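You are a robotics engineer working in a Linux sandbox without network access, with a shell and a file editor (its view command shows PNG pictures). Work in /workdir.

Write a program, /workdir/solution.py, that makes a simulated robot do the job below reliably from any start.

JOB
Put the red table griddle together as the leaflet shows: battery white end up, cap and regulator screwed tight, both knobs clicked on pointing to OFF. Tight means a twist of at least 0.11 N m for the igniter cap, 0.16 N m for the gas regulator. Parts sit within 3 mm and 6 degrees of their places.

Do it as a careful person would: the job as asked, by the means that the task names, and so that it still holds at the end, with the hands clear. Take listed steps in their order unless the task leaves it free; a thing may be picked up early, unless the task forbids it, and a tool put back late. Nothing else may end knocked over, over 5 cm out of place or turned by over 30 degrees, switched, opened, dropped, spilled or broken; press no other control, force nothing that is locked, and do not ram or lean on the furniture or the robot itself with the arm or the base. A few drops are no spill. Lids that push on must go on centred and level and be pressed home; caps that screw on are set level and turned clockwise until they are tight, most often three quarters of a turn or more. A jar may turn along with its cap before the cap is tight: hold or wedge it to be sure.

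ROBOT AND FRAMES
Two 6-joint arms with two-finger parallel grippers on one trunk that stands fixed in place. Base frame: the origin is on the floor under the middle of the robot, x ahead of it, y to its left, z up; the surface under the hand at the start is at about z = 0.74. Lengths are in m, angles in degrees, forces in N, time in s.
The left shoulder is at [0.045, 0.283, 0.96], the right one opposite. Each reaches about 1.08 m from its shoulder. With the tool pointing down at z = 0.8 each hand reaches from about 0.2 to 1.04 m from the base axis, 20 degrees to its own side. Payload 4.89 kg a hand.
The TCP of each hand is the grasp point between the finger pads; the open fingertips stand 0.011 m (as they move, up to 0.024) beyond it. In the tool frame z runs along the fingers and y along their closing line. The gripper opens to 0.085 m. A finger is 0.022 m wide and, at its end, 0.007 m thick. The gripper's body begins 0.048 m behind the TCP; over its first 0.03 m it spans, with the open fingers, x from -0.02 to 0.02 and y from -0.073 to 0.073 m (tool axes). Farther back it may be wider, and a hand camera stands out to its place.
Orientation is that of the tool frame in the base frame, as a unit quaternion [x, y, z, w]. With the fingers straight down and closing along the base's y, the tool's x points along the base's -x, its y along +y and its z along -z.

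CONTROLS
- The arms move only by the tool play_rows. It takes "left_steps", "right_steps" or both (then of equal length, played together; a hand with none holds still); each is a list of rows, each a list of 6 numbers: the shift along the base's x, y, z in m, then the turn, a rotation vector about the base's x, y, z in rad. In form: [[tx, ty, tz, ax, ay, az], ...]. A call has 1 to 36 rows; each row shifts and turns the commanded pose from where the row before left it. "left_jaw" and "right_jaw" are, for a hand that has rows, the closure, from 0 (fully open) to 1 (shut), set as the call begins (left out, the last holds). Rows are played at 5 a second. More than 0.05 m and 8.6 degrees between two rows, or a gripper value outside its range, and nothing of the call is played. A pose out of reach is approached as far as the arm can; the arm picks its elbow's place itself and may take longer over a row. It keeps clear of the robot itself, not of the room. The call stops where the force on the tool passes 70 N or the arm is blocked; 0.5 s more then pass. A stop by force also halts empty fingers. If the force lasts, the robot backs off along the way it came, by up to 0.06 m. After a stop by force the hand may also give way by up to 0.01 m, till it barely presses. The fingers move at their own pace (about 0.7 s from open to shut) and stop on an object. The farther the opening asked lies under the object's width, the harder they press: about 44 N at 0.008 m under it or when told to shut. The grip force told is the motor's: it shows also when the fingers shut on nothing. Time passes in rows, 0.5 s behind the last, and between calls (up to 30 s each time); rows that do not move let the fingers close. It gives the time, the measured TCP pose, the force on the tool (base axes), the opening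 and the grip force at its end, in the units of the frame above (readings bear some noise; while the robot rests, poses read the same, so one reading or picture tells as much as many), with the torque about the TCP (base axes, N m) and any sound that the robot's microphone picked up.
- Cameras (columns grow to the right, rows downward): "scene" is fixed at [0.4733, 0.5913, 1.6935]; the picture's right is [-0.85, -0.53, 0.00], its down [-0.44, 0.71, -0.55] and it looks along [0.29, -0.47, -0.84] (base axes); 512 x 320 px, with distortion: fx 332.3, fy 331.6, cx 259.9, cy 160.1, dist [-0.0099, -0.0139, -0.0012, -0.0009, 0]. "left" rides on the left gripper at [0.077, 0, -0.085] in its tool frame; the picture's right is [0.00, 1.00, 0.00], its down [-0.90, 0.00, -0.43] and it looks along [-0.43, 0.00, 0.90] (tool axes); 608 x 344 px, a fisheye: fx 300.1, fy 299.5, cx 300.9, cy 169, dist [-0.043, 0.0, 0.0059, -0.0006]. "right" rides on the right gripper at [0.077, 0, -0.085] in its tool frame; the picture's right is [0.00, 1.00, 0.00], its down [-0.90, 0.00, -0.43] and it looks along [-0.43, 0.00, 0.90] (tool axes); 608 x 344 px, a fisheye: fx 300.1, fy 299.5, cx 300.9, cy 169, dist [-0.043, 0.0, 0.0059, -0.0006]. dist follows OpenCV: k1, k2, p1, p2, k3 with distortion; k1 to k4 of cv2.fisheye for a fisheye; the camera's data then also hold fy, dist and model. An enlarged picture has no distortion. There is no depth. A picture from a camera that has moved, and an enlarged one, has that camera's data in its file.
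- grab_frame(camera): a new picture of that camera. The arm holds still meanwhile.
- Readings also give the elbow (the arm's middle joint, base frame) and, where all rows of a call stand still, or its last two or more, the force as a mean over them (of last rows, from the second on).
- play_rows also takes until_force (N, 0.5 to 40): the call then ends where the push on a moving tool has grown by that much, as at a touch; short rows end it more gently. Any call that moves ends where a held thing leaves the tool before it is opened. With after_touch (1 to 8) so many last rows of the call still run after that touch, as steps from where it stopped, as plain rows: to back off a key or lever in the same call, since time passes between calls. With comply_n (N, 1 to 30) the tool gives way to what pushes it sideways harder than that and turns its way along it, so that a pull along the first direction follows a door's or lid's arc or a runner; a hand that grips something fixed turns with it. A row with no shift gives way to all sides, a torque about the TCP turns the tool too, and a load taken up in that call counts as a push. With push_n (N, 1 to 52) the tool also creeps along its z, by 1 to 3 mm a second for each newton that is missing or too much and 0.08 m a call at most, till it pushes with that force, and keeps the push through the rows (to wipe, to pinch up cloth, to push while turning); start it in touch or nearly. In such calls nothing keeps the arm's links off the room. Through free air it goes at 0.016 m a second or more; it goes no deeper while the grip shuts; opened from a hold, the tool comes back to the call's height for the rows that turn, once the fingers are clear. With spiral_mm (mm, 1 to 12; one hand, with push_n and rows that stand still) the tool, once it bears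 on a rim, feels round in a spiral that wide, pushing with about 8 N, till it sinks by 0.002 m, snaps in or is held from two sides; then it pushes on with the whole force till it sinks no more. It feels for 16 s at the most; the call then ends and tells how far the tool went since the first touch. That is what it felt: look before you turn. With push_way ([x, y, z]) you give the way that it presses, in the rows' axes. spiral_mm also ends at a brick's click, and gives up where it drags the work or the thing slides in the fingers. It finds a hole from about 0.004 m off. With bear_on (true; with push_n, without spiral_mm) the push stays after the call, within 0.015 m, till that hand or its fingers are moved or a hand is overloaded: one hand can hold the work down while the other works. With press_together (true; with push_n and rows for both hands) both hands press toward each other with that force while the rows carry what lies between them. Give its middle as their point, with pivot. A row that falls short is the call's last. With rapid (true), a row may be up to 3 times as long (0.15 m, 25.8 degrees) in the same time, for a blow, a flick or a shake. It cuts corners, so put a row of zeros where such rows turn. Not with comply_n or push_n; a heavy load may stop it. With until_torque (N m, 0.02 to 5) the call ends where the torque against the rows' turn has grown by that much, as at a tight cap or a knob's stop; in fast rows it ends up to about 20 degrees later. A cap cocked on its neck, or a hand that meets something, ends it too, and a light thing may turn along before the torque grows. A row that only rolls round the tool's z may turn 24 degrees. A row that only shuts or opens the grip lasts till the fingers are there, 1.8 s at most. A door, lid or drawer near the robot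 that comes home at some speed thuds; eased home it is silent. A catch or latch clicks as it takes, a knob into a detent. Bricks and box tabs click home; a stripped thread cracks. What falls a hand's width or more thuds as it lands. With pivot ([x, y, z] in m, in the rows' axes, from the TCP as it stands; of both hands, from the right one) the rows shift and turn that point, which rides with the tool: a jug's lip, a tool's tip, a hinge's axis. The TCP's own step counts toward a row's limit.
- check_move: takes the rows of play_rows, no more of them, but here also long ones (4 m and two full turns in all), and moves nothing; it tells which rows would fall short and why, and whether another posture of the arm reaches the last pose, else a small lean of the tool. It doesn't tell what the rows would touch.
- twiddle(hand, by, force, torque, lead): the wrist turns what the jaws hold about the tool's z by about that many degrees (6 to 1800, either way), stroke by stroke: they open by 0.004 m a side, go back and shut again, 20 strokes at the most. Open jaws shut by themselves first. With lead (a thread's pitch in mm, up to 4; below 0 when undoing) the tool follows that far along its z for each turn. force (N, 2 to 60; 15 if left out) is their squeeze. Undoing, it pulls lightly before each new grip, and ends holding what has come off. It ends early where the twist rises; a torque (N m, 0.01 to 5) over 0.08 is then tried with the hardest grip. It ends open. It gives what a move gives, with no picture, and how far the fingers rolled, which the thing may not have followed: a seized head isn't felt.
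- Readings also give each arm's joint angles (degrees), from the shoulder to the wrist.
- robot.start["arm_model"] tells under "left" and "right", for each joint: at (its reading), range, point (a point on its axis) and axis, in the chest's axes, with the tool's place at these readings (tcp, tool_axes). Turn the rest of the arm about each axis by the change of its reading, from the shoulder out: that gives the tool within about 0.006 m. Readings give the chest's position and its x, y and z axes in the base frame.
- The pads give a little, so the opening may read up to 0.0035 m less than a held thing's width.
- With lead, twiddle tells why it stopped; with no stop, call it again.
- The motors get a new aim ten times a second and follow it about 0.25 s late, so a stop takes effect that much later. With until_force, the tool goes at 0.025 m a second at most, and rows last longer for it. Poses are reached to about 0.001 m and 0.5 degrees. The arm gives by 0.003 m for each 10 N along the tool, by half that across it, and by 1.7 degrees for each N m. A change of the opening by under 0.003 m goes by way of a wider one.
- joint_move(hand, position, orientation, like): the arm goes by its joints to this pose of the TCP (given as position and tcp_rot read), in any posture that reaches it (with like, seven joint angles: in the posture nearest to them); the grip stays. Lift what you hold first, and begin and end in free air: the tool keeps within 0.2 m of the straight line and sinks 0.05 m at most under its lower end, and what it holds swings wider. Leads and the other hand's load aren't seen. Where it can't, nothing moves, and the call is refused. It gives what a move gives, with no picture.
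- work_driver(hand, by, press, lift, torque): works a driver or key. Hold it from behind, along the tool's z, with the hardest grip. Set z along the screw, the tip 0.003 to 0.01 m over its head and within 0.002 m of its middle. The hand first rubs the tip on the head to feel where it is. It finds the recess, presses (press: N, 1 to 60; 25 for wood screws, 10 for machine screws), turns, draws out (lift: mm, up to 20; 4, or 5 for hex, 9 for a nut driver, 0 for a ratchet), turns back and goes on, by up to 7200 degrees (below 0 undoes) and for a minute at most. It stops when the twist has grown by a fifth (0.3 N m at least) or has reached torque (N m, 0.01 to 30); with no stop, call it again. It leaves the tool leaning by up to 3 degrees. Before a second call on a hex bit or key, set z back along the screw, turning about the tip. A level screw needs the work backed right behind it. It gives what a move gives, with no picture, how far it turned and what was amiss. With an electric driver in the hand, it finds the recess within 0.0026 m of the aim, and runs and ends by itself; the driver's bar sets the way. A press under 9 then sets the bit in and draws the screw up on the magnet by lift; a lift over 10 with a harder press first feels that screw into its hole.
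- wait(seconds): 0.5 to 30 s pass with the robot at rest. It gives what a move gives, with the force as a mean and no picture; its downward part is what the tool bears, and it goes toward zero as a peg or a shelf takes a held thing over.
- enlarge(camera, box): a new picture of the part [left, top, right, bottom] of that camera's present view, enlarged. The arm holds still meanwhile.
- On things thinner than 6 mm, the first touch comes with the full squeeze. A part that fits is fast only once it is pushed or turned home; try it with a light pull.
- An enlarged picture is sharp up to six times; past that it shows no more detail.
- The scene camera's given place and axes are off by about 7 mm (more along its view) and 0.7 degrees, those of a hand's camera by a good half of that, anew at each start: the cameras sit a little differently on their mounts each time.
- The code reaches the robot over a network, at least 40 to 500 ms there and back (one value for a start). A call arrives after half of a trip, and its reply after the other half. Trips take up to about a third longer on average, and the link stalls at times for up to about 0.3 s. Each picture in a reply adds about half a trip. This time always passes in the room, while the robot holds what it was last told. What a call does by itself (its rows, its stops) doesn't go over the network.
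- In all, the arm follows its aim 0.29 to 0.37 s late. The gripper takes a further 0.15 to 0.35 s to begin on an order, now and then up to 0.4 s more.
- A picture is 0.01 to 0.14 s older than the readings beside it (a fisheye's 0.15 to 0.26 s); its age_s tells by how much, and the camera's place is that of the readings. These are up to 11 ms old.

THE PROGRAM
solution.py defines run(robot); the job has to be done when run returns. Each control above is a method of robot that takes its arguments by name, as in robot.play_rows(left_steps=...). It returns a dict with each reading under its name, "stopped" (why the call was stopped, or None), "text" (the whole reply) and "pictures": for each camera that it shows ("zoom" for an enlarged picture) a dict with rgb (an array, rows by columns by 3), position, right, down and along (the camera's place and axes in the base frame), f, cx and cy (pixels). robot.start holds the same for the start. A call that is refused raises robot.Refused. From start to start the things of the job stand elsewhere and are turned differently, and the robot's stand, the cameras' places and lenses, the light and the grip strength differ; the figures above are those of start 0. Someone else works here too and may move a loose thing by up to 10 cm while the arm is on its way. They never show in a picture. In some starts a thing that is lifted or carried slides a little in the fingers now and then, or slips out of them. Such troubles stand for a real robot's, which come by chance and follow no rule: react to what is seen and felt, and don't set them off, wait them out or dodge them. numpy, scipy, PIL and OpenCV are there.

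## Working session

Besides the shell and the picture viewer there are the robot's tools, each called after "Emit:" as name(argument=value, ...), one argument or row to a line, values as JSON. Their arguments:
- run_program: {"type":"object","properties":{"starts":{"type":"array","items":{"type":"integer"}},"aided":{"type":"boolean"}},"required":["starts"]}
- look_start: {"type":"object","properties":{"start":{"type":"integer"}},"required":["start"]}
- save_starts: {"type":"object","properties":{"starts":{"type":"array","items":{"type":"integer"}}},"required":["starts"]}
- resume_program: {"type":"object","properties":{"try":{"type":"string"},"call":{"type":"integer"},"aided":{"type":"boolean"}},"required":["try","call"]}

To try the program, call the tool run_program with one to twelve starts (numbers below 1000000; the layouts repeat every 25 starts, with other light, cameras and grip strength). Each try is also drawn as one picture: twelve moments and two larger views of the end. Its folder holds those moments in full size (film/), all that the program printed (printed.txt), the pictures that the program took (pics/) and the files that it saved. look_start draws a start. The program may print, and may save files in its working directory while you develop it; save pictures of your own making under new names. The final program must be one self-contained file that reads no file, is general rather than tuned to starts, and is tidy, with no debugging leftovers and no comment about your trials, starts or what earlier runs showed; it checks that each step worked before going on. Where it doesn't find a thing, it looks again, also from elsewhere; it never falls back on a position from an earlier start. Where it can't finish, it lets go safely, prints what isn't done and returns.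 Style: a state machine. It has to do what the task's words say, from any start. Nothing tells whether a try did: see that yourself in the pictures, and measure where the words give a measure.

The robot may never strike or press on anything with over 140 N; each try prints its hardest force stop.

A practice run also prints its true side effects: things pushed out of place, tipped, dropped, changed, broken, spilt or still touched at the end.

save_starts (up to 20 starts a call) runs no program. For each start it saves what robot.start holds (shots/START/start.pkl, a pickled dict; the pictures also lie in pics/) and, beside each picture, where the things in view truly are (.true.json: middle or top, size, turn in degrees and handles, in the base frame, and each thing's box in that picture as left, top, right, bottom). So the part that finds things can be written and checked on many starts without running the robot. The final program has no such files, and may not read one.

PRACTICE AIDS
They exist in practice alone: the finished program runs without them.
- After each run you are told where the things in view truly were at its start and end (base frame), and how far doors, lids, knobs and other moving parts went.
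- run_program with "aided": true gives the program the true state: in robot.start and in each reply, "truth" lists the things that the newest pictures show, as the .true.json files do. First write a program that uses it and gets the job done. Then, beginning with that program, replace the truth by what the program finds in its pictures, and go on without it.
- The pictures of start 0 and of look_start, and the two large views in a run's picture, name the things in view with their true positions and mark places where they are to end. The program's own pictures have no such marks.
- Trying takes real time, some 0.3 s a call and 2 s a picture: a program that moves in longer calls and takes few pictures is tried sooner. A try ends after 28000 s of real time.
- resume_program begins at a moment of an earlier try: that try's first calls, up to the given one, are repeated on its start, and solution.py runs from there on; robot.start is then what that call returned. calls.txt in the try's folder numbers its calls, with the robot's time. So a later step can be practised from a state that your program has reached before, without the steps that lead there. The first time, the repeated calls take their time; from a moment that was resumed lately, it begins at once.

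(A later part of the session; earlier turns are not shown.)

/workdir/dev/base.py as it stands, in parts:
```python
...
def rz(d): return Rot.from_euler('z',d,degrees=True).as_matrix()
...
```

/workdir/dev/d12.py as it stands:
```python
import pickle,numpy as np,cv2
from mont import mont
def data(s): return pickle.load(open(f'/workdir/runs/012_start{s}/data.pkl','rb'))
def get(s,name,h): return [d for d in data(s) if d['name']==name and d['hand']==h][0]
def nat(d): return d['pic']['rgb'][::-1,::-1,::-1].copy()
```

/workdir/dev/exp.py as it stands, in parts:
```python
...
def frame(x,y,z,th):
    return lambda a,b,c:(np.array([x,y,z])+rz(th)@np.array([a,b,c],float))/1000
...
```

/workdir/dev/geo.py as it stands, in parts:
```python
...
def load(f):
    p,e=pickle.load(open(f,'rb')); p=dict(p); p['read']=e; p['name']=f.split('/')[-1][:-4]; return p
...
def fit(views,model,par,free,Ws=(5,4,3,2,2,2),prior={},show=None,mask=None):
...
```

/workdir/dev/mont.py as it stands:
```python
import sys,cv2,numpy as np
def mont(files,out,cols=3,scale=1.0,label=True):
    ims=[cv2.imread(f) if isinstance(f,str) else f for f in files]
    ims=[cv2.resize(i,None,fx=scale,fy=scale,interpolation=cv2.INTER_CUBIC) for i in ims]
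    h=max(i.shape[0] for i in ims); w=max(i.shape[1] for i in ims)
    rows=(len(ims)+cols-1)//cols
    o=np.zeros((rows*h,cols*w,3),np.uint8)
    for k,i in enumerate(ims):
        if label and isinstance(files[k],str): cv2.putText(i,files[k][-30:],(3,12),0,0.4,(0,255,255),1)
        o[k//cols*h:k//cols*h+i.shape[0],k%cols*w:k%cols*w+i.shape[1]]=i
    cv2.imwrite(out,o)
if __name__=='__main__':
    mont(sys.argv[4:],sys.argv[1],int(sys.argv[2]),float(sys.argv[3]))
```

View /workdir/dev/m.png

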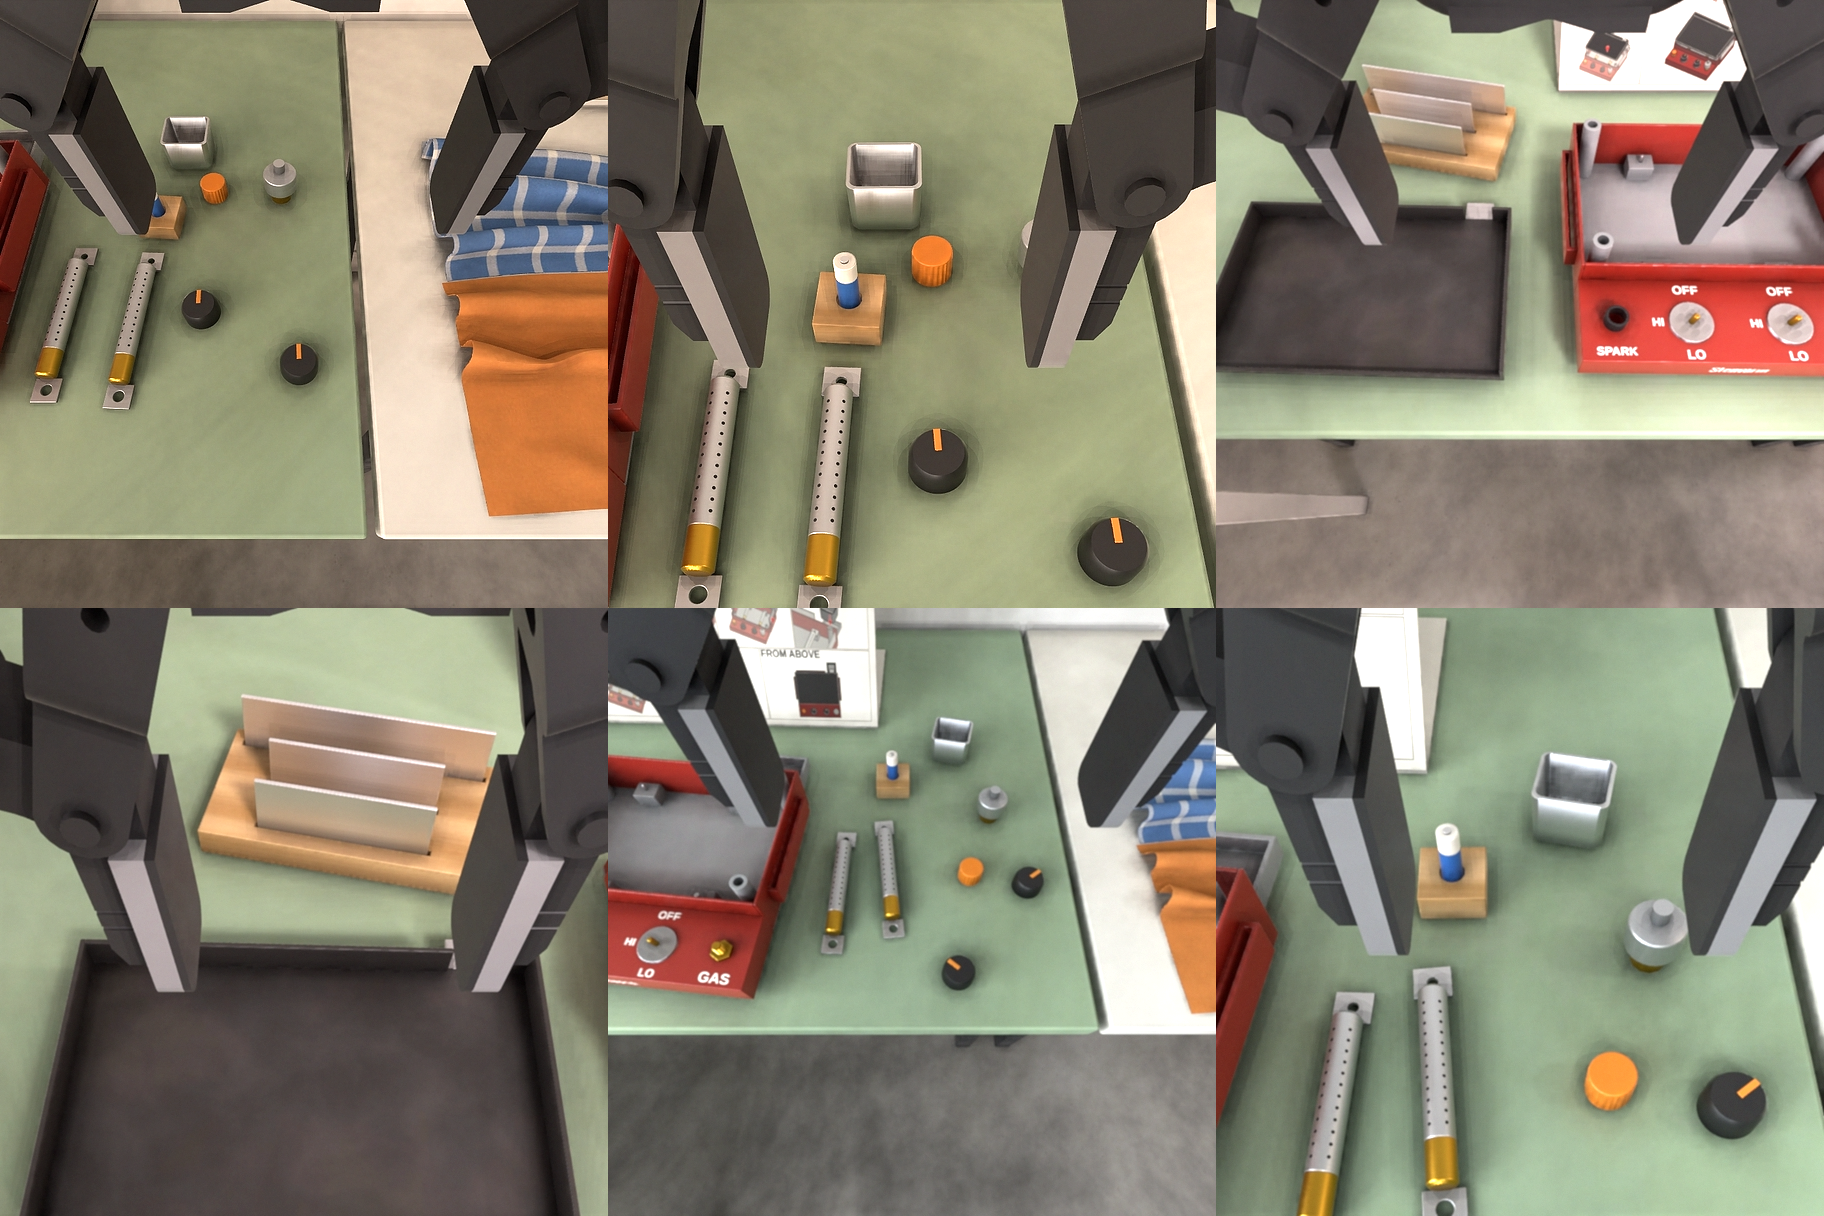

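```bash
cd /workdir/dev && cat body.json && cat fit2.py | head -40 && cat > mv.py <<'E'
# reference multi-view calibration per start and hand (old tool)
from geo import *
from d12 import *
import json,sys,io,contextlib
from fitbody import body
par0=json.load(open('body.json'))
par0.update(a=90,b=140,h=70,t=3,pf=-170,ph=46,zb=12,zf=16,px=72,py=122,pz=82,pr=9,pri=5,nx=72,ny=60,bx=11,by=14,bz=34,nz=43,dx=-133,dy=42.5,dz=48,dr=19,sz=60,sr=3,s0=143,s1=148,s2=151,sx=65,sxi=62,sh=56,sl=31,kx=-133,ey=110,ez=58,er=10,eri=8,gx=-133,gy=-110,gz=61,gr=5,hz=50,hr=11)
out={}
for s in map(int,sys.argv[1:]):
    D=data(s); t=[t for d in D for t in d['truth'] or [] if 'body' in t['name']][0]; th=t['yaw']+90
    o=np.array(t['centre'])*1000+rz(th)@[12,0,0]
    for h in ('left','right'):
        views=[(dict(d['pic'],name=d['name']),'R') for d in D if d['hand']==h and d['name'][0]=='b']
        best=None
        for dy in (0,-6,6):
          for dx in (0,-6,6):
            par=dict(par0,X=o[0],Y=o[1],Z=740,TH=th); par.update({'R'+str(i):0 for i in range(6)}); par['R0']=dy; par['R1']=dx
            free=['X','Y','Z','TH']+['R'+str(i) for i in range(6)]
            f=io.StringIO()
            with contextlib.redirect_stdout(f): fit(views,body,par,free,Ws=(10,7,5,3,2,2),prior={'X':(o[0],3),'Y':(o[1],3),'Z':(740,3)})
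            l=f.getvalue().split(); n,med=int(l[1]),float(l[3])
            if best is None or n/med>best[0]: best=(n/med,n,med,{k:float(par[k]) for k in free},f.getvalue().split('\n')[1])
            if med<0.22: break
          if best[2]<0.22: break
        print(s,h,np.round(o[:2],1),th,best[1],round(best[2],3),best[4],flush=True); out[h]=best[3]
    json.dump(out,open(f'mv_{s}.json','w'))
E
(OMP_NUM_THREADS=1 timeout 560 python3 mv.py 0 1 2 3 4 5 > mv_a.txt & OMP_NUM_THREADS=1 timeout 560 python3 mv.py 6 7 8 9 10 11 > mv_b.txt; wait); cat mv_a.txt mv_b.txt
```

```text
{"X": 852.4774646434124, "Y": 76.99778694691412, "Z": 740.5498394525472, "TH": 3.2487520772375764, "a": 89.90813816096278, "b": 139.35668268081005, "h": 69.72950783958225, "t": 2.5363112338060922, "pf": -169.8736457994389, "ph": 45.79357703059592, "zb": 11.645997284925464, "zf": 15.96802273098679, "px": 72.14144283310526, "py": 121.61807275721141, "pz": 82, "pr": 8.956358998835642, "pri": 5.061997720479565, "nx": 71.80940967376155, "ny": 59.770442532287134, "bx": 10.715198772492787, "by": 13.97939445145495, "bz": 33.982255159065055, "nz": 43.172244929249985, "nrF": 3.902912781203064, "nrB": 0.5831033561283359, "ntF": 2.290160884117967, "ntB": 0.5407749541161022, "dx": -133.15670348379143, "dy": 42.480507564917936, "dz": 47.94043672870731, "dr": 19.05189930139208, "sz": 59.84265505638047, "sr": 2.8007483425438875, "st": 2.177071218071285, "s0": 139.58028681022313, "s1": 147.51417010649757, "s2": 150.62104767523633, "sx": 64.65892163365292, "sxi": 61.41789712733677, "sh": 55.52534309776955, "sl": 31.354742133656654, "ky": 26.478693308425253, "kx": -133.16863918493448, "ey": 109.74826863588046, "ez": 58.887071796031705, "er": 10.04392530055618, "eri": 7.805643580368961, "gx": -133.12024775854573, "gy": -109.35301157549914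, "gz": 61.21068345522518, "gt": 4.558100570561385, "gr": 4.744662036994217, "hz": 49.751200729211206, "hr": 11.084213597074308, "cx": 141.70760113721292, "cy0": -128.39965130280623, "cy1": -75.22501773055008, "cz": 37.918507324894094, "cx0": 93, "ct": -0.004797538576030374, "R0": -4.184704693337701, "R1": -1.6284540136848753, "R2": -1.4237442548082848, "R3": 1.4261073855764264, "R4": 4.410601172458832, "R5": -0.37375098003372664, "L0": -1.9516454733530395, "L1": 1.2768980822099234, "L2": 2.7550214450372144, "L3": -1.515174493449627, "L4": -4.032689464456902, "L5": -0.16570146442986516}from fitbody import *
par.update(json.load(open('/workdir/dev/body.json')))
par.update(a=90,b=140,h=70,t=3,pf=-170,ph=46,zb=12,zf=16,px=72,py=122,pr=9,pri=5,nx=72,ny=60,bx=11,by=14,bz=34,dx=-133,dy=42.5,dz=48,dr=19,s0=143,s1=148,s2=151,sx=65,sxi=62,sh=56,ey=110,gy=-110,kx=-133,gx=-133,er=10,eri=8,ez=58,cx=146,ct=4,cy0=-132,cy1=-71,cz=38,nrB=2.3,ntB=1)
views=[(load(f),f.split('body')[1][0]) for f in sorted(glob.glob('/workdir/runs/005_start0/body*.pkl'))]
for k in 'RL':
    p=dict(par); p[k+'6']=0
    vs=[v for v in views if v[1]==k]
    fit(vs,body,p,['X','Y','Z','TH']+[k+str(i) for i in range(6)],Ws=(4,3,2,2))
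    fit(vs,body,p,['X','Y','Z','TH','RX','RY']+[k+str(i) for i in range(7)] if not p.update(RX=0,RY=0) else 0,Ws=(3,2,2))
    for v in vs:
        q=dict(p); print(v[0]['name'],np.round(v[0]['position'],3),v[0]['f'])
        fit([v],body,q,['X','Y','Z','TH']+(['RX','RY'] if v[0]['f']<800 else []),Ws=(3,2,2))
0 left [852.   76.6] 3.0 3328 0.4 X=852.03(0.02)  Y=76.43(0.05)  Z=740.20(0.10)  TH=3.50(0.08)  R0=-3.35(0.32)  R1=1.06(0.11)  R2=2.62(0.08)  R3=-1.80(0.22)  R4=-1.24(0.90)  R5=-3.93(1.01)
0 right [852.   76.6] 3.0 3411 0.301 X=852.78(0.02)  Y=77.83(0.05)  Z=739.26(0.10)  TH=2.97(0.07)  R0=-3.40(0.30)  R1=-2.10(0.10)  R2=-0.17(0.08)  R3=0.70(0.21)  R4=2.60(0.84)  R5=2.95(0.96)
1 left [868.   88.6] -2.0 3237 0.392 X=866.69(0.02)  Y=89.02(0.05)  Z=740.82(0.10)  TH=-1.83(0.07)  R0=-3.66(0.31)  R1=-3.84(0.11)  R2=0.21(0.09)  R3=-2.99(0.22)  R4=-9.34(0.86)  R5=0.95(0.98)
1 right [868.   88.6] -2.0 3351 0.387 X=868.01(0.02)  Y=87.25(0.05)  Z=740.13(0.10)  TH=-2.13(0.08)  R0=2.89(0.32)  R1=1.43(0.11)  R2=-1.65(0.09)  R3=2.31(0.23)  R4=2.40(0.89)  R5=-6.15(1.01)
2 left [887.   84.4] 2.0 3410 0.38 X=888.09(0.02)  Y=84.31(0.05)  Z=741.82(0.10)  TH=1.45(0.08)  R0=0.98(0.34)  R1=1.05(0.11)  R2=-3.48(0.09)  R3=1.49(0.22)  R4=5.77(0.94)  R5=9.34(1.05)
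2 right [887.   84.4] 2.0 3433 0.393 X=885.45(0.02)  Y=83.92(0.05)  Z=739.50(0.10)  TH=2.06(0.07)  R0=-4.71(0.31)  R1=0.67(0.11)  R2=-0.94(0.08)  R3=-0.17(0.21)  R4=0.33(0.85)  R5=1.02(0.95)
3 left [871.  101.6] 3.0 3374 0.382 X=870.17(0.02)  Y=102.36(0.05)  Z=739.93(0.10)  TH=3.04(0.08)  R0=-0.25(0.35)  R1=1.36(0.11)  R2=-5.68(0.09)  R3=-4.12(0.23)  R4=3.06(0.95)  R5=-2.93(1.08)
3 right [871.  101.6] 3.0 3437 0.32 X=869.76(0.02)  Y=100.10(0.05)  Z=740.63(0.10)  TH=2.50(0.07)  R0=1.32(0.30)  R1=-0.37(0.10)  R2=-4.01(0.09)  R3=-4.05(0.21)  R4=1.24(0.82)  R5=-2.07(0.93)
4 left [791.   79.6] 3.0 3491 0.383 X=789.95(0.02)  Y=79.64(0.05)  Z=740.32(0.10)  TH=3.61(0.07)  R0=-3.37(0.31)  R1=4.85(0.10)  R2=-2.89(0.08)  R3=-1.00(0.22)  R4=12.36(0.87)  R5=-7.04(0.98)
4 right [791.   79.6] 3.0 3438 0.326 X=791.70(0.02)  Y=78.38(0.04)  Z=739.03(0.09)  TH=2.58(0.07)  R0=-1.36(0.28)  R1=2.59(0.10)  R2=4.18(0.08)  R3=0.08(0.21)  R4=-15.22(0.80)  R5=3.30(0.91)
5 left [811.   91.8] -1.0 3091 0.444 X=811.10(0.03)  Y=92.91(0.05)  Z=735.89(0.13)  TH=-1.71(0.08)  R0=7.40(0.35)  R1=-2.65(0.13)  R2=1.23(0.11)  R3=-4.36(0.24)  R4=-8.32(0.98)  R5=9.35(1.06)
5 right [811.   91.8] -1.0 3352 0.408 X=809.95(0.02)  Y=93.10(0.05)  Z=739.73(0.11)  TH=-1.27(0.08)  R0=5.93(0.33)  R1=0.39(0.11)  R2=-5.42(0.09)  R3=-8.40(0.23)  R4=-7.41(0.91)  R5=5.04(1.04)
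6 left [894.   77.2] 1.0 3390 0.34 X=894.15(0.02)  Y=76.83(0.05)  Z=740.62(0.10)  TH=0.75(0.07)  R0=1.07(0.31)  R1=0.29(0.10)  R2=-0.08(0.08)  R3=0.17(0.21)  R4=-7.27(0.86)  R5=3.60(0.99)
6 right [894.   77.2] 1.0 3337 0.364 X=894.67(0.02)  Y=78.31(0.05)  Z=741.43(0.11)  TH=0.62(0.08)  R0=-0.28(0.34)  R1=0.41(0.11)  R2=-6.36(0.09)  R3=8.13(0.23)  R4=-1.85(0.93)  R5=-0.85(1.05)
7 left [822.   91.8] -1.0 3354 0.407 X=824.31(0.02)  Y=91.75(0.05)  Z=742.15(0.10)  TH=-1.24(0.08)  R0=4.07(0.34)  R1=3.96(0.11)  R2=-11.54(0.09)  R3=7.62(0.23)  R4=-5.91(0.92)  R5=3.06(1.04)
7 right [822.   91.8] -1.0 3410 0.47 X=821.85(0.02)  Y=93.36(0.05)  Z=740.08(0.10)  TH=-1.09(0.08)  R0=-0.40(0.32)  R1=4.26(0.12)  R2=-3.06(0.09)  R3=-0.61(0.23)  R4=3.45(0.90)  R5=7.97(1.02)
8 left [802.9  77.7] -6.0 3332 0.399 X=802.06(0.02)  Y=79.06(0.05)  Z=738.86(0.10)  TH=-5.58(0.08)  R0=-6.79(0.32)  R1=-5.22(0.11)  R2=1.67(0.09)  R3=-5.88(0.21)  R4=11.31(0.88)  R5=-7.16(1.01)
8 right [802.9  77.7] -6.0 3230 0.451 X=803.03(0.02)  Y=75.81(0.05)  Z=734.08(0.11)  TH=-6.81(0.08)  R0=7.23(0.33)  R1=-7.23(0.11)  R2=11.02(0.09)  R3=2.71(0.23)  R4=-7.04(0.92)  R5=7.26(1.06)
9 left [812.  103.6] -2.0 3331 0.335 X=813.09(0.02)  Y=104.39(0.05)  Z=741.19(0.10)  TH=-1.68(0.07)  R0=1.69(0.31)  R1=-2.61(0.10)  R2=5.72(0.08)  R3=0.23(0.20)  R4=-1.13(0.86)  R5=-6.50(0.97)
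9 right [812.  103.6] -2.0 3449 0.316 X=810.87(0.02)  Y=103.96(0.05)  Z=740.36(0.09)  TH=-2.03(0.07)  R0=-2.66(0.30)  R1=0.49(0.10)  R2=0.70(0.08)  R3=0.32(0.21)  R4=-0.37(0.83)  R5=-4.33(0.95)
10 left [879.9  80.5] -7.0 3286 0.369 X=879.66(0.02)  Y=80.23(0.05)  Z=741.44(0.10)  TH=-7.52(0.08)  R0=0.14(0.33)  R1=0.92(0.11)  R2=-1.54(0.09)  R3=6.01(0.22)  R4=4.08(0.91)  R5=1.38(1.02)
10 right [879.9  80.5] -7.0 3464 0.344 X=881.43(0.02)  Y=80.59(0.05)  Z=741.27(0.10)  TH=-7.46(0.08)  R0=2.84(0.33)  R1=0.63(0.10)  R2=0.19(0.08)  R3=1.15(0.21)  R4=-0.09(0.90)  R5=3.26(1.04)
11 left [824.   81.8] -1.0 3353 0.451 X=824.64(0.02)  Y=81.67(0.05)  Z=740.22(0.10)  TH=0.10(0.07)  R0=-3.22(0.32)  R1=1.52(0.11)  R2=0.55(0.09)  R3=-7.85(0.22)  R4=19.01(0.90)  R5=-16.67(0.98)
11 right [824.   81.8] -1.0 3278 0.414 X=825.67(0.02)  Y=82.29(0.05)  Z=741.50(0.10)  TH=-1.25(0.08)  R0=1.99(0.32)  R1=1.35(0.11)  R2=6.79(0.09)  R3=1.18(0.22)  R4=-1.10(0.92)  R5=0.76(1.04)
```

```bash
mkdir -p /workdir/dev/src && cd /workdir/dev/src && cat > a_geometry.py <<'E'
import itertools

import cv2
import numpy as np

inv = np.linalg.inv
norm = np.linalg.norm


# ---------------------------------------------------------------- poses
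# A pose is a 4 x 4 matrix. Lengths are in mm and angles in degrees throughout.

def motion(v):
    """The pose for a shift v[:3] and a rotation vector v[3:]."""
    pose = np.eye(4)
    pose[:3, :3] = cv2.Rodrigues(np.radians(np.array(v[3:], float)))[0]
    pose[:3, 3] = v[:3]
    return pose


def shift(x=0, y=0, z=0):
    return motion([x, y, z, 0, 0, 0])


def turn(x=0, y=0, z=0):
    return motion([0, 0, 0, x, y, z])


def rotvec(pose):
    return np.degrees(cv2.Rodrigues(np.ascontiguousarray(pose[:3, :3]))[0].ravel())


def moved(pose, points):
    return np.asarray(points, float) @ pose[:3, :3].T + pose[:3, 3]


def about(point, v):
    """The motion v taken about a point."""
    return shift(*point) @ motion(v) @ shift(*-np.asarray(point, float))


def unit(v):
    return v / (norm(v, axis=-1, keepdims=True) + 1e-12)


def angle(a, b):
    return float(np.degrees(np.arccos(np.clip(unit(a) @ unit(b), -1, 1))))


def grid(*axes):
    return np.array(list(itertools.product(*axes)), float)


def steps(reach, step):
    return np.arange(-reach, reach + step / 2, step)


# ---------------------------------------------------------------- solids

TABLE, GREY, DARK, RED, ORANGE, BRASS, WOOD, BLUE = range(8)


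class Solid:
    """A convex solid between two polygons, maybe with a bore that is open at the top."""

    def __init__(self, low, high, colour, smooth=False, creases=(True, True), bore=None):
        self.low, self.high, self.colour = low, high, colour
        self.smooth, self.creases, self.bore = smooth, creases, bore
        around = np.roll(low, -1, 0) - low
        self.sides = unit(np.cross(around, high - low))
        self.up = unit(np.cross(around[0], around[1]))
        self.normals = np.vstack([self.sides, -self.up, self.up])
        self.levels = (self.normals * np.vstack([low, low[0], high[0]])).sum(1)
        corners = np.vstack([low, high])
        self.centre = corners.mean(0)
        self.radius = norm(corners - self.centre, axis=1).max()

    def edges(self, inside=False):
        """Each edge as its ends, the normals of its two faces, and whether it is a crease."""
        sides = -self.sides if inside else self.sides
        for i, side in enumerate(sides):
            yield self.low[i - 1], self.low[i], sides[i - 1], self.up if inside else -self.up, self.creases[0]
            yield self.high[i - 1], self.high[i], sides[i - 1], self.up, self.creases[1]
            yield self.low[i], self.high[i], sides[i - 1], side, not self.smooth
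        if self.bore:
            yield from self.bore.edges(True)

    def span(self, eye, rays, margin, faces=None):
        rate = rays @ self.normals[:faces].T + 1e-12
        reach = (self.levels[:faces] - margin - self.normals[:faces] @ eye) / rate
        return np.where(rate < 0, reach, 0).max(1), np.where(rate > 0, reach, np.inf).min(1)

    def hit(self, eye, rays, margin):
        """How far each ray goes till it meets the solid, shrunk by margin."""
        enter, leave = self.span(eye, rays, margin)
        if self.bore:
            first, last = self.bore.span(eye, rays, -margin, -1)
            enter = np.where((first <= enter) & (enter <= last), last, enter)
        return np.where(enter < leave, enter, np.inf)

    def distance(self, points):
        gap = (points @ self.normals.T - self.levels).max(1)
        if self.bore:
            gap = np.maximum(gap, -(points @ self.bore.normals[:-1].T - self.bore.levels[:-1]).max(1))
        return gap


def box(x, y, z, colour=GREY, taper=0.0, **more):
    """A box over three ranges; its foot is narrower by taper on each side."""
    (x0, x1), (y0, y1) = sorted(x), sorted(y)
    rings = [np.array([[x0 + d, y0 + d, h], [x1 - d, y0 + d, h], [x1 - d, y1 - d, h], [x0 + d, y1 - d, h]], float)
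             for d, h in ((taper, z[0]), (0, z[1]))]
    return Solid(*rings, colour, **more)


def rod(at, radius, z, colour=GREY, facets=32, frame=np.eye(4), **more):
    """A cylinder, or with two radii a cone, along the z of frame."""
    a = np.linspace(0, 2 * np.pi, facets, endpoint=False)
    rings = [moved(frame, np.c_[at[0] + r * np.cos(a), at[1] + r * np.sin(a), np.full(facets, h)])
             for r, h in zip(np.broadcast_to(radius, 2), z)]
    return Solid(*rings, colour, smooth=facets > 8, **more)


class Shape:
    """Solids that move as one, with points along their edges."""

    def __init__(self, solids, spacing=2.0):
        self.solids = solids
        rows = []
        for a, b, left, right, crease in (edge for solid in solids for edge in solid.edges()):
            count = int(np.ceil(norm(b - a) / spacing))
            along = (np.arange(count)[:, None] + 0.5) / count
            rows.append(np.c_[a + along * (b - a), np.tile(np.r_[unit(b - a), left, right, crease], (count, 1))])
        self.points, self.tangents, self.left, self.right, crease = np.split(np.vstack(rows), [3, 6, 9, 12], 1)
        self.crease = crease[:, 0] > 0
        self.centre = (self.points.min(0) + self.points.max(0)) / 2
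        self.radius = norm(self.points - self.centre, axis=1).max()
        self.hull = self.points[np.unique(np.round(self.points / 3), axis=0, return_index=True)[1]]

    def cast(self, pose, eye, rays, margin=0.0):
        """The length and the colour of each ray's first hit."""
        eye, rays = moved(inv(pose), eye), rays @ pose[:3, :3]
        depth, colour = np.full(len(rays), np.inf), np.full(len(rays), TABLE)
        for solid in self.solids:
            to = solid.centre - eye
            near = np.flatnonzero(to @ to - (rays @ to) ** 2 < (solid.radius + 3) ** 2)
            if len(near):
                hit = solid.hit(eye, rays[near], margin)
                closer = hit < depth[near]
                depth[near[closer]], colour[near[closer]] = hit[closer], solid.colour
        return depth, colour

    def outline(self, pose, eye):
        """The edge points that can be seen from the eye, as indices."""
        to = moved(inv(pose), eye) - self.points
        left, right = (to * self.left).sum(1) > 0, (to * self.right).sum(1) > 0
        index = np.flatnonzero((left != right) | (left & self.crease))
        rays = moved(pose, self.points[index]) - eye
        return index[self.cast(pose, eye, unit(rays), 0.2)[0] > norm(rays, axis=1)]

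    def distance(self, pose, points, within=30.0):
        """The least gap between the points and the shape, as far as it is under within."""
        points = moved(inv(pose), points)
        points = points[norm(points - self.centre, axis=1) < self.radius + within]
        for solid in self.solids:
            near = points[norm(points - solid.centre, axis=1) < solid.radius + max(within, 0)]
            if len(near):
                within = min(within, solid.distance(near).min())
        return within


def clearance(a, pose_a, b, pose_b, within=30.0):
    if norm(moved(pose_a, a.centre) - moved(pose_b, b.centre)) > a.radius + b.radius + within:
        return within
    within = b.distance(pose_b, moved(pose_a, a.hull), within)
    return a.distance(pose_a, moved(pose_b, b.hull), within)
E
cat > b_shapes.py <<'E'


# ---------------------------------------------------------------- the things
# Each frame lies at the middle of the thing's foot. The body's x points to its back, its y to its left.

def body_shape():
    solids = [
        box((-90, 90), (-140, 140), (12, 70), RED, bore=box((-87, 87), (-137, 137), (15, 70))),
        box((-87, 87), (-137, 137), (14, 16)),
        box((-170, -90), (-140, 140), (12, 46), RED),
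        box((90, 101), (-67, 123), (31, 56), RED, bore=box((93, 98), (-64, 120), (34, 56))),
        box((90, 146), (-131, -73), (12, 38), bore=box((93, 143), (-128, -76), (15, 38))),
        rod((-133, 110), 10, (46, 58), DARK, bore=rod((-133, 110), 8, (46, 58))),
        rod((-133, -110), 11, (46, 50), BRASS, facets=6),
        rod((-133, -110), 5, (50, 61), BRASS, facets=16)]
    for side in (1, -1):
        solids += [
            box((-65, 65), (140 * side, 151 * side), (31, 56), RED,
                bore=box((-62, 62), (143 * side, 148 * side), (34, 56))),
            rod((-133, 42.5 * side), 19, (46, 48)),
            rod((-133, 42.5 * side), 3, (48, 60), BRASS, facets=12)]
        for end, pin in ((-1, 4), (1, 2.5)):
            post, block = (72 * end, 122 * side), (72 * end, 60 * side)
            solids += [
                rod(post, 9, (16, 82), bore=rod(post, 5, (66, 82))),
                box((61 * end, 83 * end), (46 * side, 74 * side), (16, 34)),
                rod(block, (pin, pin - 1), (34, 43), facets=12)]
    return Shape(solids, 3)


def guard_shape(length):
    return Shape([box((-1.5, 1.5), (-length / 2, length / 2), (0, 52))])


def plate_shape():
    solids = [
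        box((-90, 90), (-138, 138), (12, 17), DARK, creases=(True, False)),
        box((-90, -87), (-138, 138), (12, 23), DARK),
        box((87, 90), (-87, 138), (12, 38), DARK),
        box((87, 90), (-138, -117), (12, 38), DARK),
        box((89, 112), (-117, -87), (14, 17))]
    for side in (1, -1):
        solids.append(box((-90, 90), (135 * side, 138 * side), (12, 38), DARK))
        solids += [rod((72 * end, 122 * side), 4, (0, 12), DARK, facets=12) for end in (1, -1)]
    return Shape(solids, 3)


ALONG_X = shift(z=9) @ turn(y=90)
BODY = body_shape()
BURNER = Shape([
    rod((0, 0), 9, (-36, 62), frame=ALONG_X),
    rod((0, 0), 9, (-62, -36), BRASS, frame=ALONG_X),
    box((-83, -61), (-12, 12), (0, 3), bore=rod((-72, 0), 5, (0, 3))),
    box((61, 83), (-12, 12), (0, 3), bore=rod((72, 0), 3.5, (0, 3)))])
BATTERY = Shape([rod((0, 0), 7, (0, 35.5), BLUE), rod((0, 0), 7, (35.5, 48.5)), rod((0, 0), 2.6, (48.5, 50))])
HOLDER = Shape([box((-22, 22), (-22, 22), (0, 20), WOOD, bore=rod((0, 0), 8.4, (6, 20)))])
CAP = Shape([rod((0, 0), 14, (0, 20), ORANGE, bore=None)])
REGULATOR = Shape([
    rod((0, 0), 11.5, (0, 17), BRASS),
    rod((0, 0), 18, (17, 36)),
    rod((0, 0), (18, 6), (36, 39), creases=(False, False)),
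    rod((0, 0), 6, (39, 50))])
KNOB = Shape([
    rod((0, 0), 18, (0, 14), DARK, creases=(True, False)),
    rod((0, 0), (18, 15), (14, 20), DARK, creases=(False, True)),
    box((1, 15.5), (-2, 2), (19.5, 20.5), ORANGE)])
CUP = Shape([box((-23, 23), (-26, 26), (0, 40), taper=2.7,
                 bore=box((-20.4, 20.4), (-23.4, 23.4), (2.6, 40), taper=2.5))])
BLOCK = Shape([box((-55, 55), (-100, 100), (0, 20), WOOD)], 3)
SHORT_GUARD, LONG_GUARD = guard_shape(120), guard_shape(180)
PLATE = plate_shape()


# ---------------------------------------------------------------- the hand

CAMERA = shift(77, 0, -85) @ turn(y=-25.5) @ turn(z=90)


def fingertip(opening):
    """How far the fingertips stand beyond the TCP."""
    return 24.5 - 57.15 + np.sqrt(57.15 ** 2 - (opening / 2 - 5.6) ** 2)


def pads_shape(opening):
    """The light side faces of the two pads, which the hand's camera sees."""
    end = fingertip(opening) - 3.35
    return Shape([box((10.9, 11), (side * opening / 2, side * (opening / 2 + 6.6)), (end - 34.1, end))
                  for side in (1, -1)], 1)


def hand_shape(opening):
    tip, half = fingertip(opening), opening / 2
    solids = [
        box((-20, 20), (-half - 31, half + 31), (-78, -48)),
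        rod((0, 0), 40, (-200, -78), facets=8),
        box((30, 100), (-22, 22), (-125, -90))]
    for side in (1, -1):
        solids += [
            box((-11, 11), (side * half, side * (half + 7.5)), (tip - 38, tip)),
            box((-8, 8), (side * (half + 7.5), side * (half + 14)), (tip - 38, tip - 7)),
            box((-19.5, 19.5), (side * (half + 5), side * (half + 23)), (-48, tip - 37))]
    return Shape(solids, 4)
E
cat > c_vision.py <<'E'


# ---------------------------------------------------------------- pictures

class View:
    """A picture from a hand's camera; mount is that camera's pose on the tool."""

    def __init__(self, picture, mount, hiders=()):
        given = np.eye(4)
        u, _, vt = np.linalg.svd(np.c_[picture['right'], picture['down'], picture['along']])
        given[:3, :3], given[:3, 3] = u @ vt, np.array(picture['position']) * 1000
        self.tool = given @ inv(CAMERA)
        self.camera = self.tool @ mount
        self.eye = self.camera[:3, 3]
        self.focal = np.array([picture['f'], picture.get('fy', picture['f'])])
        self.middle = np.array([picture['cx'], picture['cy']])
        self.fisheye = picture['dist'] if picture.get('model') == 'fisheye' else None
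        self.hiders = list(hiders)
        self.rgb = cv2.GaussianBlur(picture['rgb'].astype(np.float32), (0, 0), 0.6)
        self.size = np.array(self.rgb.shape[1::-1])
        self.contrast = np.sqrt(self.rgb + 4) @ np.float32([[6, 22, 11], [6, -22, 11], [6, 0, -22]])

    def bend(self, theta):
        return np.polyval(np.r_[self.fisheye[::-1], 1], theta ** 2)

    def project(self, points):
        local = moved(inv(self.camera), points)
        if self.fisheye is None:
            return self.middle + self.focal * local[..., :2] / np.maximum(local[..., 2:], 1)
        theta = np.arctan2(norm(local[..., :2], axis=-1, keepdims=True), local[..., 2:])
        return self.middle + self.focal * unit(local[..., :2]) * theta * self.bend(theta)

    def rays(self, pixels):
        flat = (pixels - self.middle) / self.focal
        theta = radius = norm(flat, axis=1, keepdims=True)
        if self.fisheye is None:
            theta = np.arctan(radius)
        else:
            for _ in range(5):
                theta = radius / self.bend(theta)
        return np.c_[unit(flat) * np.sin(theta), np.cos(theta)] @ self.camera[:3, :3].T

    def sees(self, points):
        """Which points lie in the picture with nothing known in front of them."""
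        pixels, rays = self.project(points), points - self.eye
        seen = ((pixels > 4) & (pixels < self.size - 5)).all(1) & (unit(rays) @ self.camera[:3, 2] > 0.55)
        for shape, pose, margin in self.hiders:
            seen &= shape.cast(pose, self.eye, unit(rays), -margin)[0] > norm(rays, axis=1) - 2 * margin
        return seen

    @staticmethod
    def sample(image, pixels):
        pixels = np.clip(pixels, -10, 2000).astype(np.float32)
        return cv2.remap(image, pixels[..., 0], pixels[..., 1], cv2.INTER_LINEAR, borderMode=cv2.BORDER_REPLICATE)

    def edge_points(self, shape, pose):
        """The shape's edge points in view: their places, their pixels and the edges' normals there."""
        index = shape.outline(pose, self.eye)
        points, tangents = moved(pose, shape.points[index]), shape.tangents[index] @ pose[:3, :3].T
        pixels = self.project(points)
        keep = np.flatnonzero(self.sees(points) & (np.abs((unit(points - self.eye) * tangents).sum(1)) < 0.96))
        keep = keep[np.unique(np.round(pixels[keep] / 3) @ [1, 1000], return_index=True)[1]]
        along = unit(self.project(points[keep] + 0.1 * tangents[keep]) - pixels[keep])
        return points[keep], pixels[keep], along[:, ::-1] * [1, -1]

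    def edge_profiles(self, pixels, normals, reach):
        """The strength of an edge at each half pixel along the normals, up to reach either way."""
        line = pixels[:, None] + steps(reach + 3, 0.5)[:, None] * normals[:, None]
        beside = 1.3 * (normals[:, ::-1] * [1, -1])[:, None]
        profile = sum(self.sample(self.contrast, line + k * beside) for k in (-1, 0, 1)) / 3
        slope = cv2.filter2D(profile, -1, np.float32([[-0.06, -0.22, -0.38, 0, 0.38, 0.22, 0.06]]))
        return norm(slope, axis=2)[:, 6:-6]

    def nearest_edges(self, pixels, normals, reach):
        """The offset and the strength of the edge that best fits each point."""
        strength, offsets = self.edge_profiles(pixels, normals, reach + 0.5), steps(reach, 0.5)
        before, here, after = strength[:, :-2], strength[:, 1:-1], strength[:, 2:]
        merit = ((here >= before) & (here > after)) * np.sqrt(here) * np.exp(-(offsets / reach) ** 2)
        best = np.arange(len(pixels)), merit.argmax(1)
        curve = np.minimum(before[best] - 2 * here[best] + after[best], -1e-6)
        return offsets[best[1]] + 0.25 * (before[best] - after[best]) / curve, here[best] * (merit[best] > 0)


def fit(shape, pose, views, spread, reaches=(8, 5, 3, 2, 2), prior=None):
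    """Draws a pose onto the edges in the views. spread is how far it may be off (base axes, about its middle).

    Gives the pose and the share of the shape's edge points that then lie on an edge.
    """
    prior = pose if prior is None else prior
    spread, support = np.array(spread, float), 0.0
    for reach in reaches:
        middle, rows, misses, weights = moved(pose, shape.centre), [], [], []
        for view in views:
            points, pixels, normals = view.edge_points(shape, pose)
            if len(points) >= 8:
                offset, strength = view.nearest_edges(pixels, normals, reach)
                nudged = [view.project(moved(about(middle, 0.01 * axis), points)) for axis in np.eye(6)]
                rows.append(((np.array(nudged) - pixels) * normals).sum(2).T / 0.01)
                misses.append(offset)
                weights.append(np.clip(strength / 8 - 0.2, 0, 1))
        if not rows:
            return pose, 0.0
        rows, misses, weights = np.vstack(rows), np.concatenate(misses), np.concatenate(weights)
        back = np.r_[moved(prior, shape.centre) - middle, rotvec(prior @ inv(pose))]
        step = np.zeros(6)
        for scale in reach * np.array([1, 0.6, 0.4, 0.3, 0.3]):
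            trust = weights / (1 + ((misses - rows @ step) / scale) ** 2) ** 2 / (4 * reach)
            step = np.linalg.solve(rows.T @ (rows * trust[:, None]) + np.diag(spread ** -2),
                                   rows.T @ (trust * misses) + back / spread ** 2)
        pose = about(middle, step) @ pose
        support = float(np.mean((np.abs(misses - rows @ step) < 1.2) & (weights > 0.1)))
    return pose, support


def best_edges(shape, pose, view, motions, blur=2.0):
    """Of the motions (base axes, about the shape's middle), takes the one that lays most edges on edges."""
    points, pixels, normals = view.edge_points(shape, pose)
    if len(points) < 8:
        return pose
    every = len(points) // 300 + 1
    points, normals, middle = points[::every], normals[::every], moved(pose, shape.centre)
    smooth = cv2.GaussianBlur(view.contrast, (0, 0), blur)
    slopes = [cv2.Sobel(smooth, -1, *axis) * blur / 8 for axis in ((1, 0), (0, 1))]
    tensor = np.dstack([(slopes[i] * slopes[j]).sum(2) for i, j in ((0, 0), (0, 1), (1, 1))])
    found = view.sample(tensor, view.project(np.array([moved(about(middle, m), points) for m in motions])))
    across = (found * np.c_[normals[:, 0] ** 2, 2 * normals.prod(1), normals[:, 1] ** 2]).sum(2)
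    return about(middle, motions[(across / (found[..., 0] + found[..., 2] + 60)).mean(1).argmax()]) @ pose
E
cd .. && cat > lib.py <<'E'
import glob,pickle,json,time
from mont import mont
for _f in sorted(glob.glob('/workdir/dev/src/[a-h]_*.py')): exec(compile(open(_f).read(),_f,'exec'))
def data(s): return pickle.load(open(f'/workdir/runs/012_start{s}/data.pkl','rb'))
def get(s,name,h): return [d for d in data(s) if d['name']==name and d['hand']==h][0]
def draw(view,items,S=1.5,gain=1.4,sees=True):
    im=cv2.resize(np.clip(view.rgb[...,::-1]*gain,0,255).astype(np.uint8),None,fx=S,fy=S,interpolation=cv2.INTER_CUBIC)
    for shape,pose in items:
        if sees:
            P,uv,n=view.edge_points(shape,pose)
            if not len(P): continue
            o,g=view.nearest_edges(uv,n,2)
        else:
            uv=view.project(moved(pose,shape.points[shape.outline(pose,view.eye)])); o=g=np.zeros(len(uv))
        for u,oo,gg in zip(uv,o,g):
            if np.abs(u).max()<2000: cv2.circle(im,tuple((((u+.5)*S-.5)*16).astype(int)),14,(255,0,255) if gg<2.4 else (0,255,0) if abs(oo)<1 else (255,255,0),-1,cv2.LINE_AA,4)
    return im[::-1,::-1].copy()
def vec(T): return np.round(np.r_[T[:3,3],rotvec(T)],2)
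np.set_printoptions(suppress=True,linewidth=200)
E
cat > t1.py <<'E'
from lib import *
print(CAMERA.round(3))
ims=[]; M={}
for s in range(12):
  for h in ('left','right'):
    ref=json.load(open(f'mv_{s}.json'))[h]; ref=np.array([ref['R'+str(i)] for i in range(6)]); 
    mount=CAMERA; out=[]
    for n in ('open','half','s2z'):
        d=get(s,n,h); v=View(d['pic'],CAMERA); sh=pads_shape(d['read'][h+'_gripper_width']*1000)
        t=time.time()
        g=grid(steps(14,1.4),steps(14,1.4),steps(14,2.8))@v.camera[:3,:3].T
        T=best_edges(sh,v.tool,v,np.c_[g,0*g],3)
        T,sup=fit(sh,T,[v],[10,10,10,1,1,1],prior=v.tool)
        m=inv(T)@v.camera; x=inv(CAMERA)@m
        out.append(np.r_[x[:3,3],np.radians(rotvec(x))*1000,sup])
        if s in(0,5,8) and h=='right' and n!='s2z': ims.append(draw(v,[(sh,T),(hand_shape(d['read'][h+'_gripper_width']*1000),T)],1,1.8,False))
    print(s,h,'ref',ref.round(1)); 
    for o in out: print('           ',o.round(1))
print(time.time()-t)
mont(ims,'m.png',3,1)
E
python3 t1.py
```

```text
[[  0.     -0.903  -0.431  77.   ]
 [  1.      0.      0.      0.   ]
 [  0.     -0.431   0.903 -85.   ]
 [  0.      0.      0.      1.   ]]
0 left ref [-3.4  1.1  2.6 -1.8 -1.2 -3.9]
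            [-1.5  1.9  4.6  0.8 -4.8  1.   0.8]
            [-2.3  1.3  3.5  0.2 -5.3  1.   1. ]
            [-2.3  1.2  3.  -0.2 -4.9  1.   0.8]
0 right ref [-3.4 -2.1 -0.2  0.7  2.6  2.9]
            [-3.7 -0.8  2.5 -0.6  2.9  1.4  0.6]
            [-7.3 -4.1 -5.6 -0.2  2.5  2.   0.5]
            [-3.6 -0.7  3.   0.2  2.3  2.   0.5]
1 left ref [-3.7 -3.8  0.2 -3.  -9.3  0.9]
            [-4.6 -2.7  4.3 -0.3 -4.7 -1.8  0.6]
            [-8.1 -5.2 -5.  -0.6 -6.7 -0.3  0.5]
            [-4.7 -2.7  4.5 -0.6 -4.7 -2.   0.5]
1 right ref [ 2.9  1.4 -1.6  2.3  2.4 -6.2]
            [ 2.2  1.4  0.6  1.7  4.6 -8.   0.8]
            [ 5.5 -0.9 -6.8  1.   1.8  2.9  0.5]
            [ 2.3  1.5  0.4  3.9  4.3 -7.9  0.7]
2 left ref [ 1.   1.1 -3.5  1.5  5.8  9.3]
            [ 1.6  0.6 -0.7  4.2  5.6  7.4  0.8]
            [ 4.3 -2.2 -7.8  1.3  5.1  8.   0.6]
            [ 1.5  0.5 -0.3  2.   6.7  7.4  0.7]
2 right ref [-4.7  0.7 -0.9 -0.2  0.3  1. ]
            [-2.   1.5  1.3  1.4 -1.5  4.1  0.8]
            [ 0.6 -1.3 -6.2  0.1 -3.7  5.1  0.6]
            [-2.5  0.8 -0.1  0.3 -3.5  6.   0.8]
3 left ref [-0.3  1.4 -5.7 -4.1  3.1 -2.9]
            [ 0.7  2.9 -2.2 -0.5  0.   0.3  0.5]
            [ 1.5  2.3 -2.5 -2.1 -0.1  0.3  0.7]
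            [ 0.6  2.8 -2.  -1.3  0.7 -0.   0.5]
3 right ref [ 1.3 -0.4 -4.  -4.   1.2 -2.1]
            [ 0.4  0.1 -1.7  2.1  5.  -5.   0.8]
            [-3.5 -2.9 -8.8 -2.2  3.6 -3.7  0.6]
            [-0.   0.4  0.  -2.1  2.4 -3.2  0.5]
4 left ref [-3.4  4.9 -2.9 -1.  12.4 -7. ]
            [ 0.1  4.7 -0.3  0.2  3.6  4.5  0.8]
            [ 2.2  2.6 -7.9 -0.2  4.2  0.1  0.5]
            [-0.2  4.9 -0.7  0.7  4.2  0.4  0.7]
4 right ref [ -1.4   2.6   4.2   0.1 -15.2   3.3]
            [-3.5  2.9  5.3  1.  -3.2 -4.4  0.7]
            [  8.9  -5.6 -12.6   0.2  -5.1  -2.1   0.4]
            [-4.   3.3  6.5 -0.3 -5.2 -3.1  0.5]
5 left ref [ 7.4 -2.6  1.2 -4.4 -8.3  9.3]
            [ 4.2  1.7  1.9 -1.4  1.2 -1.2  0.5]
            [ 8.1 -1.5 -6.8 -2.3  0.7 -0.3  0.5]
            [ 3.7  1.3  0.8 -0.9  0.4 -0.7  0.7]
5 right ref [ 5.9  0.4 -5.4 -8.4 -7.4  5. ]
            [ 4.5  1.1 -3.2 -1.7 -0.7 -0.6  0.7]
            [  7.3  -1.5 -10.5  -3.5  -1.1  -0.6   0.5]
            [ 3.6  1.  -0.7 -3.9 -0.7 -1.6  0.5]
6 left ref [ 1.1  0.3 -0.1  0.2 -7.3  3.6]
            [ 0.4  0.5  2.4  2.  -1.2 -0.   0.8]
            [ 3.3 -2.2 -4.4  0.2 -4.4  1.4  0.5]
            [ 0.3  0.5  2.4  1.3 -0.8 -0.7  0.7]
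6 right ref [-0.3  0.4 -6.4  8.1 -1.8 -0.9]
            [-0.7 -0.2 -2.9  4.2  1.7 -3.2  0.8]
            [ -4.9  -3.  -10.6   4.3   1.2  -3.1   0.5]
            [-2.1 -0.1 -3.   6.   0.2 -2.5  0.5]
7 left ref [  4.1   4.  -11.5   7.6  -5.9   3.1]
            [ 1.7  2.8 -5.6  6.2 -0.9 -1.3  0.5]
            [ 1.7  2.  -8.4  7.5 -2.1 -4.5  0.9]
            [ 2.3  2.3 -7.5  5.2 -0.5 -5.2  0.7]
7 right ref [-0.4  4.3 -3.1 -0.6  3.5  8. ]
            [-0.9  4.2  0.4  0.4  5.3  5.5  0.6]
            [-4.5  1.4 -8.   0.3  6.3  5.   0.5]
            [-0.9  4.2  0.2  0.4  5.1  5.4  0.5]
8 left ref [-6.8 -5.2  1.7 -5.9 11.3 -7.2]
            [-2.7 -3.4  2.3 -0.1  3.6  0.7  0.8]
            [-7.  -6.5 -4.3 -3.5  2.8  0.8  0.5]
            [-2.9 -3.6  2.3 -2.8  4.5 -0.1  0.7]
8 right ref [ 7.2 -7.2 11.   2.7 -7.   7.3]
            [ 6.  -4.1  7.7  3.5 -3.2 -0.6  0.8]
            [ 14.1 -13.5  -4.8   3.9  -2.   -2.5   0.5]
            [ 6.1 -4.1  7.5  3.6 -3.9 -0.3  0.7]
9 left ref [ 1.7 -2.6  5.7  0.2 -1.1 -6.5]
            [ 2.9 -3.4  7.2 -1.2 -3.  -4.2  0.9]
            [10.6 -9.2 -7.9 -0.7 -6.1  4.6  0.4]
            [ 3.4 -2.6  8.3  1.5 -1.2 -5.8  0.8]
9 right ref [-2.7  0.5  0.7  0.3 -0.4 -4.3]
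            [-2.6  1.   4.1 -0.8  1.4 -5.3  0.6]
            [-6.1 -2.1 -4.1  0.5  0.8 -4.7  0.5]
            [-2.9  0.7  2.8  1.9 -1.4 -0.8  0.5]
10 left ref [ 0.1  0.9 -1.5  6.   4.1  1.4]
            [-0.3 -0.5  0.4  2.   4.1 -0.2  0.8]
            [-3.8 -2.5 -5.3  2.9  4.5 -0.3  0.5]
            [-0.2 -0.2  0.6  5.3  3.4  0.2  0.8]
10 right ref [ 2.8  0.6  0.2  1.1 -0.1  3.3]
            [ 2.6 -0.2  1.9  2.8  1.4  2.   0.8]
            [ 6.1 -2.4 -3.7  0.9  1.1  3.   0.5]
            [3.1 0.2 2.7 2.4 2.8 0.9 0.7]
11 left ref [ -3.2   1.5   0.6  -7.8  19.  -16.7]
            [ 0.6  1.5  2.  -2.6  1.5 -2.5  0.5]
            [-2.  -1.  -4.9 -3.9  3.  -3.   0.5]
            [ 0.7  1.6  2.  -2.2  1.  -2.3  0.5]
11 right ref [ 2.   1.3  6.8  1.2 -1.1  0.8]
            [ 1.1  1.  11.2  2.   1.6 -1.   0.5]
            [ -7.9  -8.2 -12.3  -0.4   5.2  -7.5   0.6]
            [ 1.1  1.  11.   1.6  1.6 -1.1  0.5]
0.6592354774475098
```

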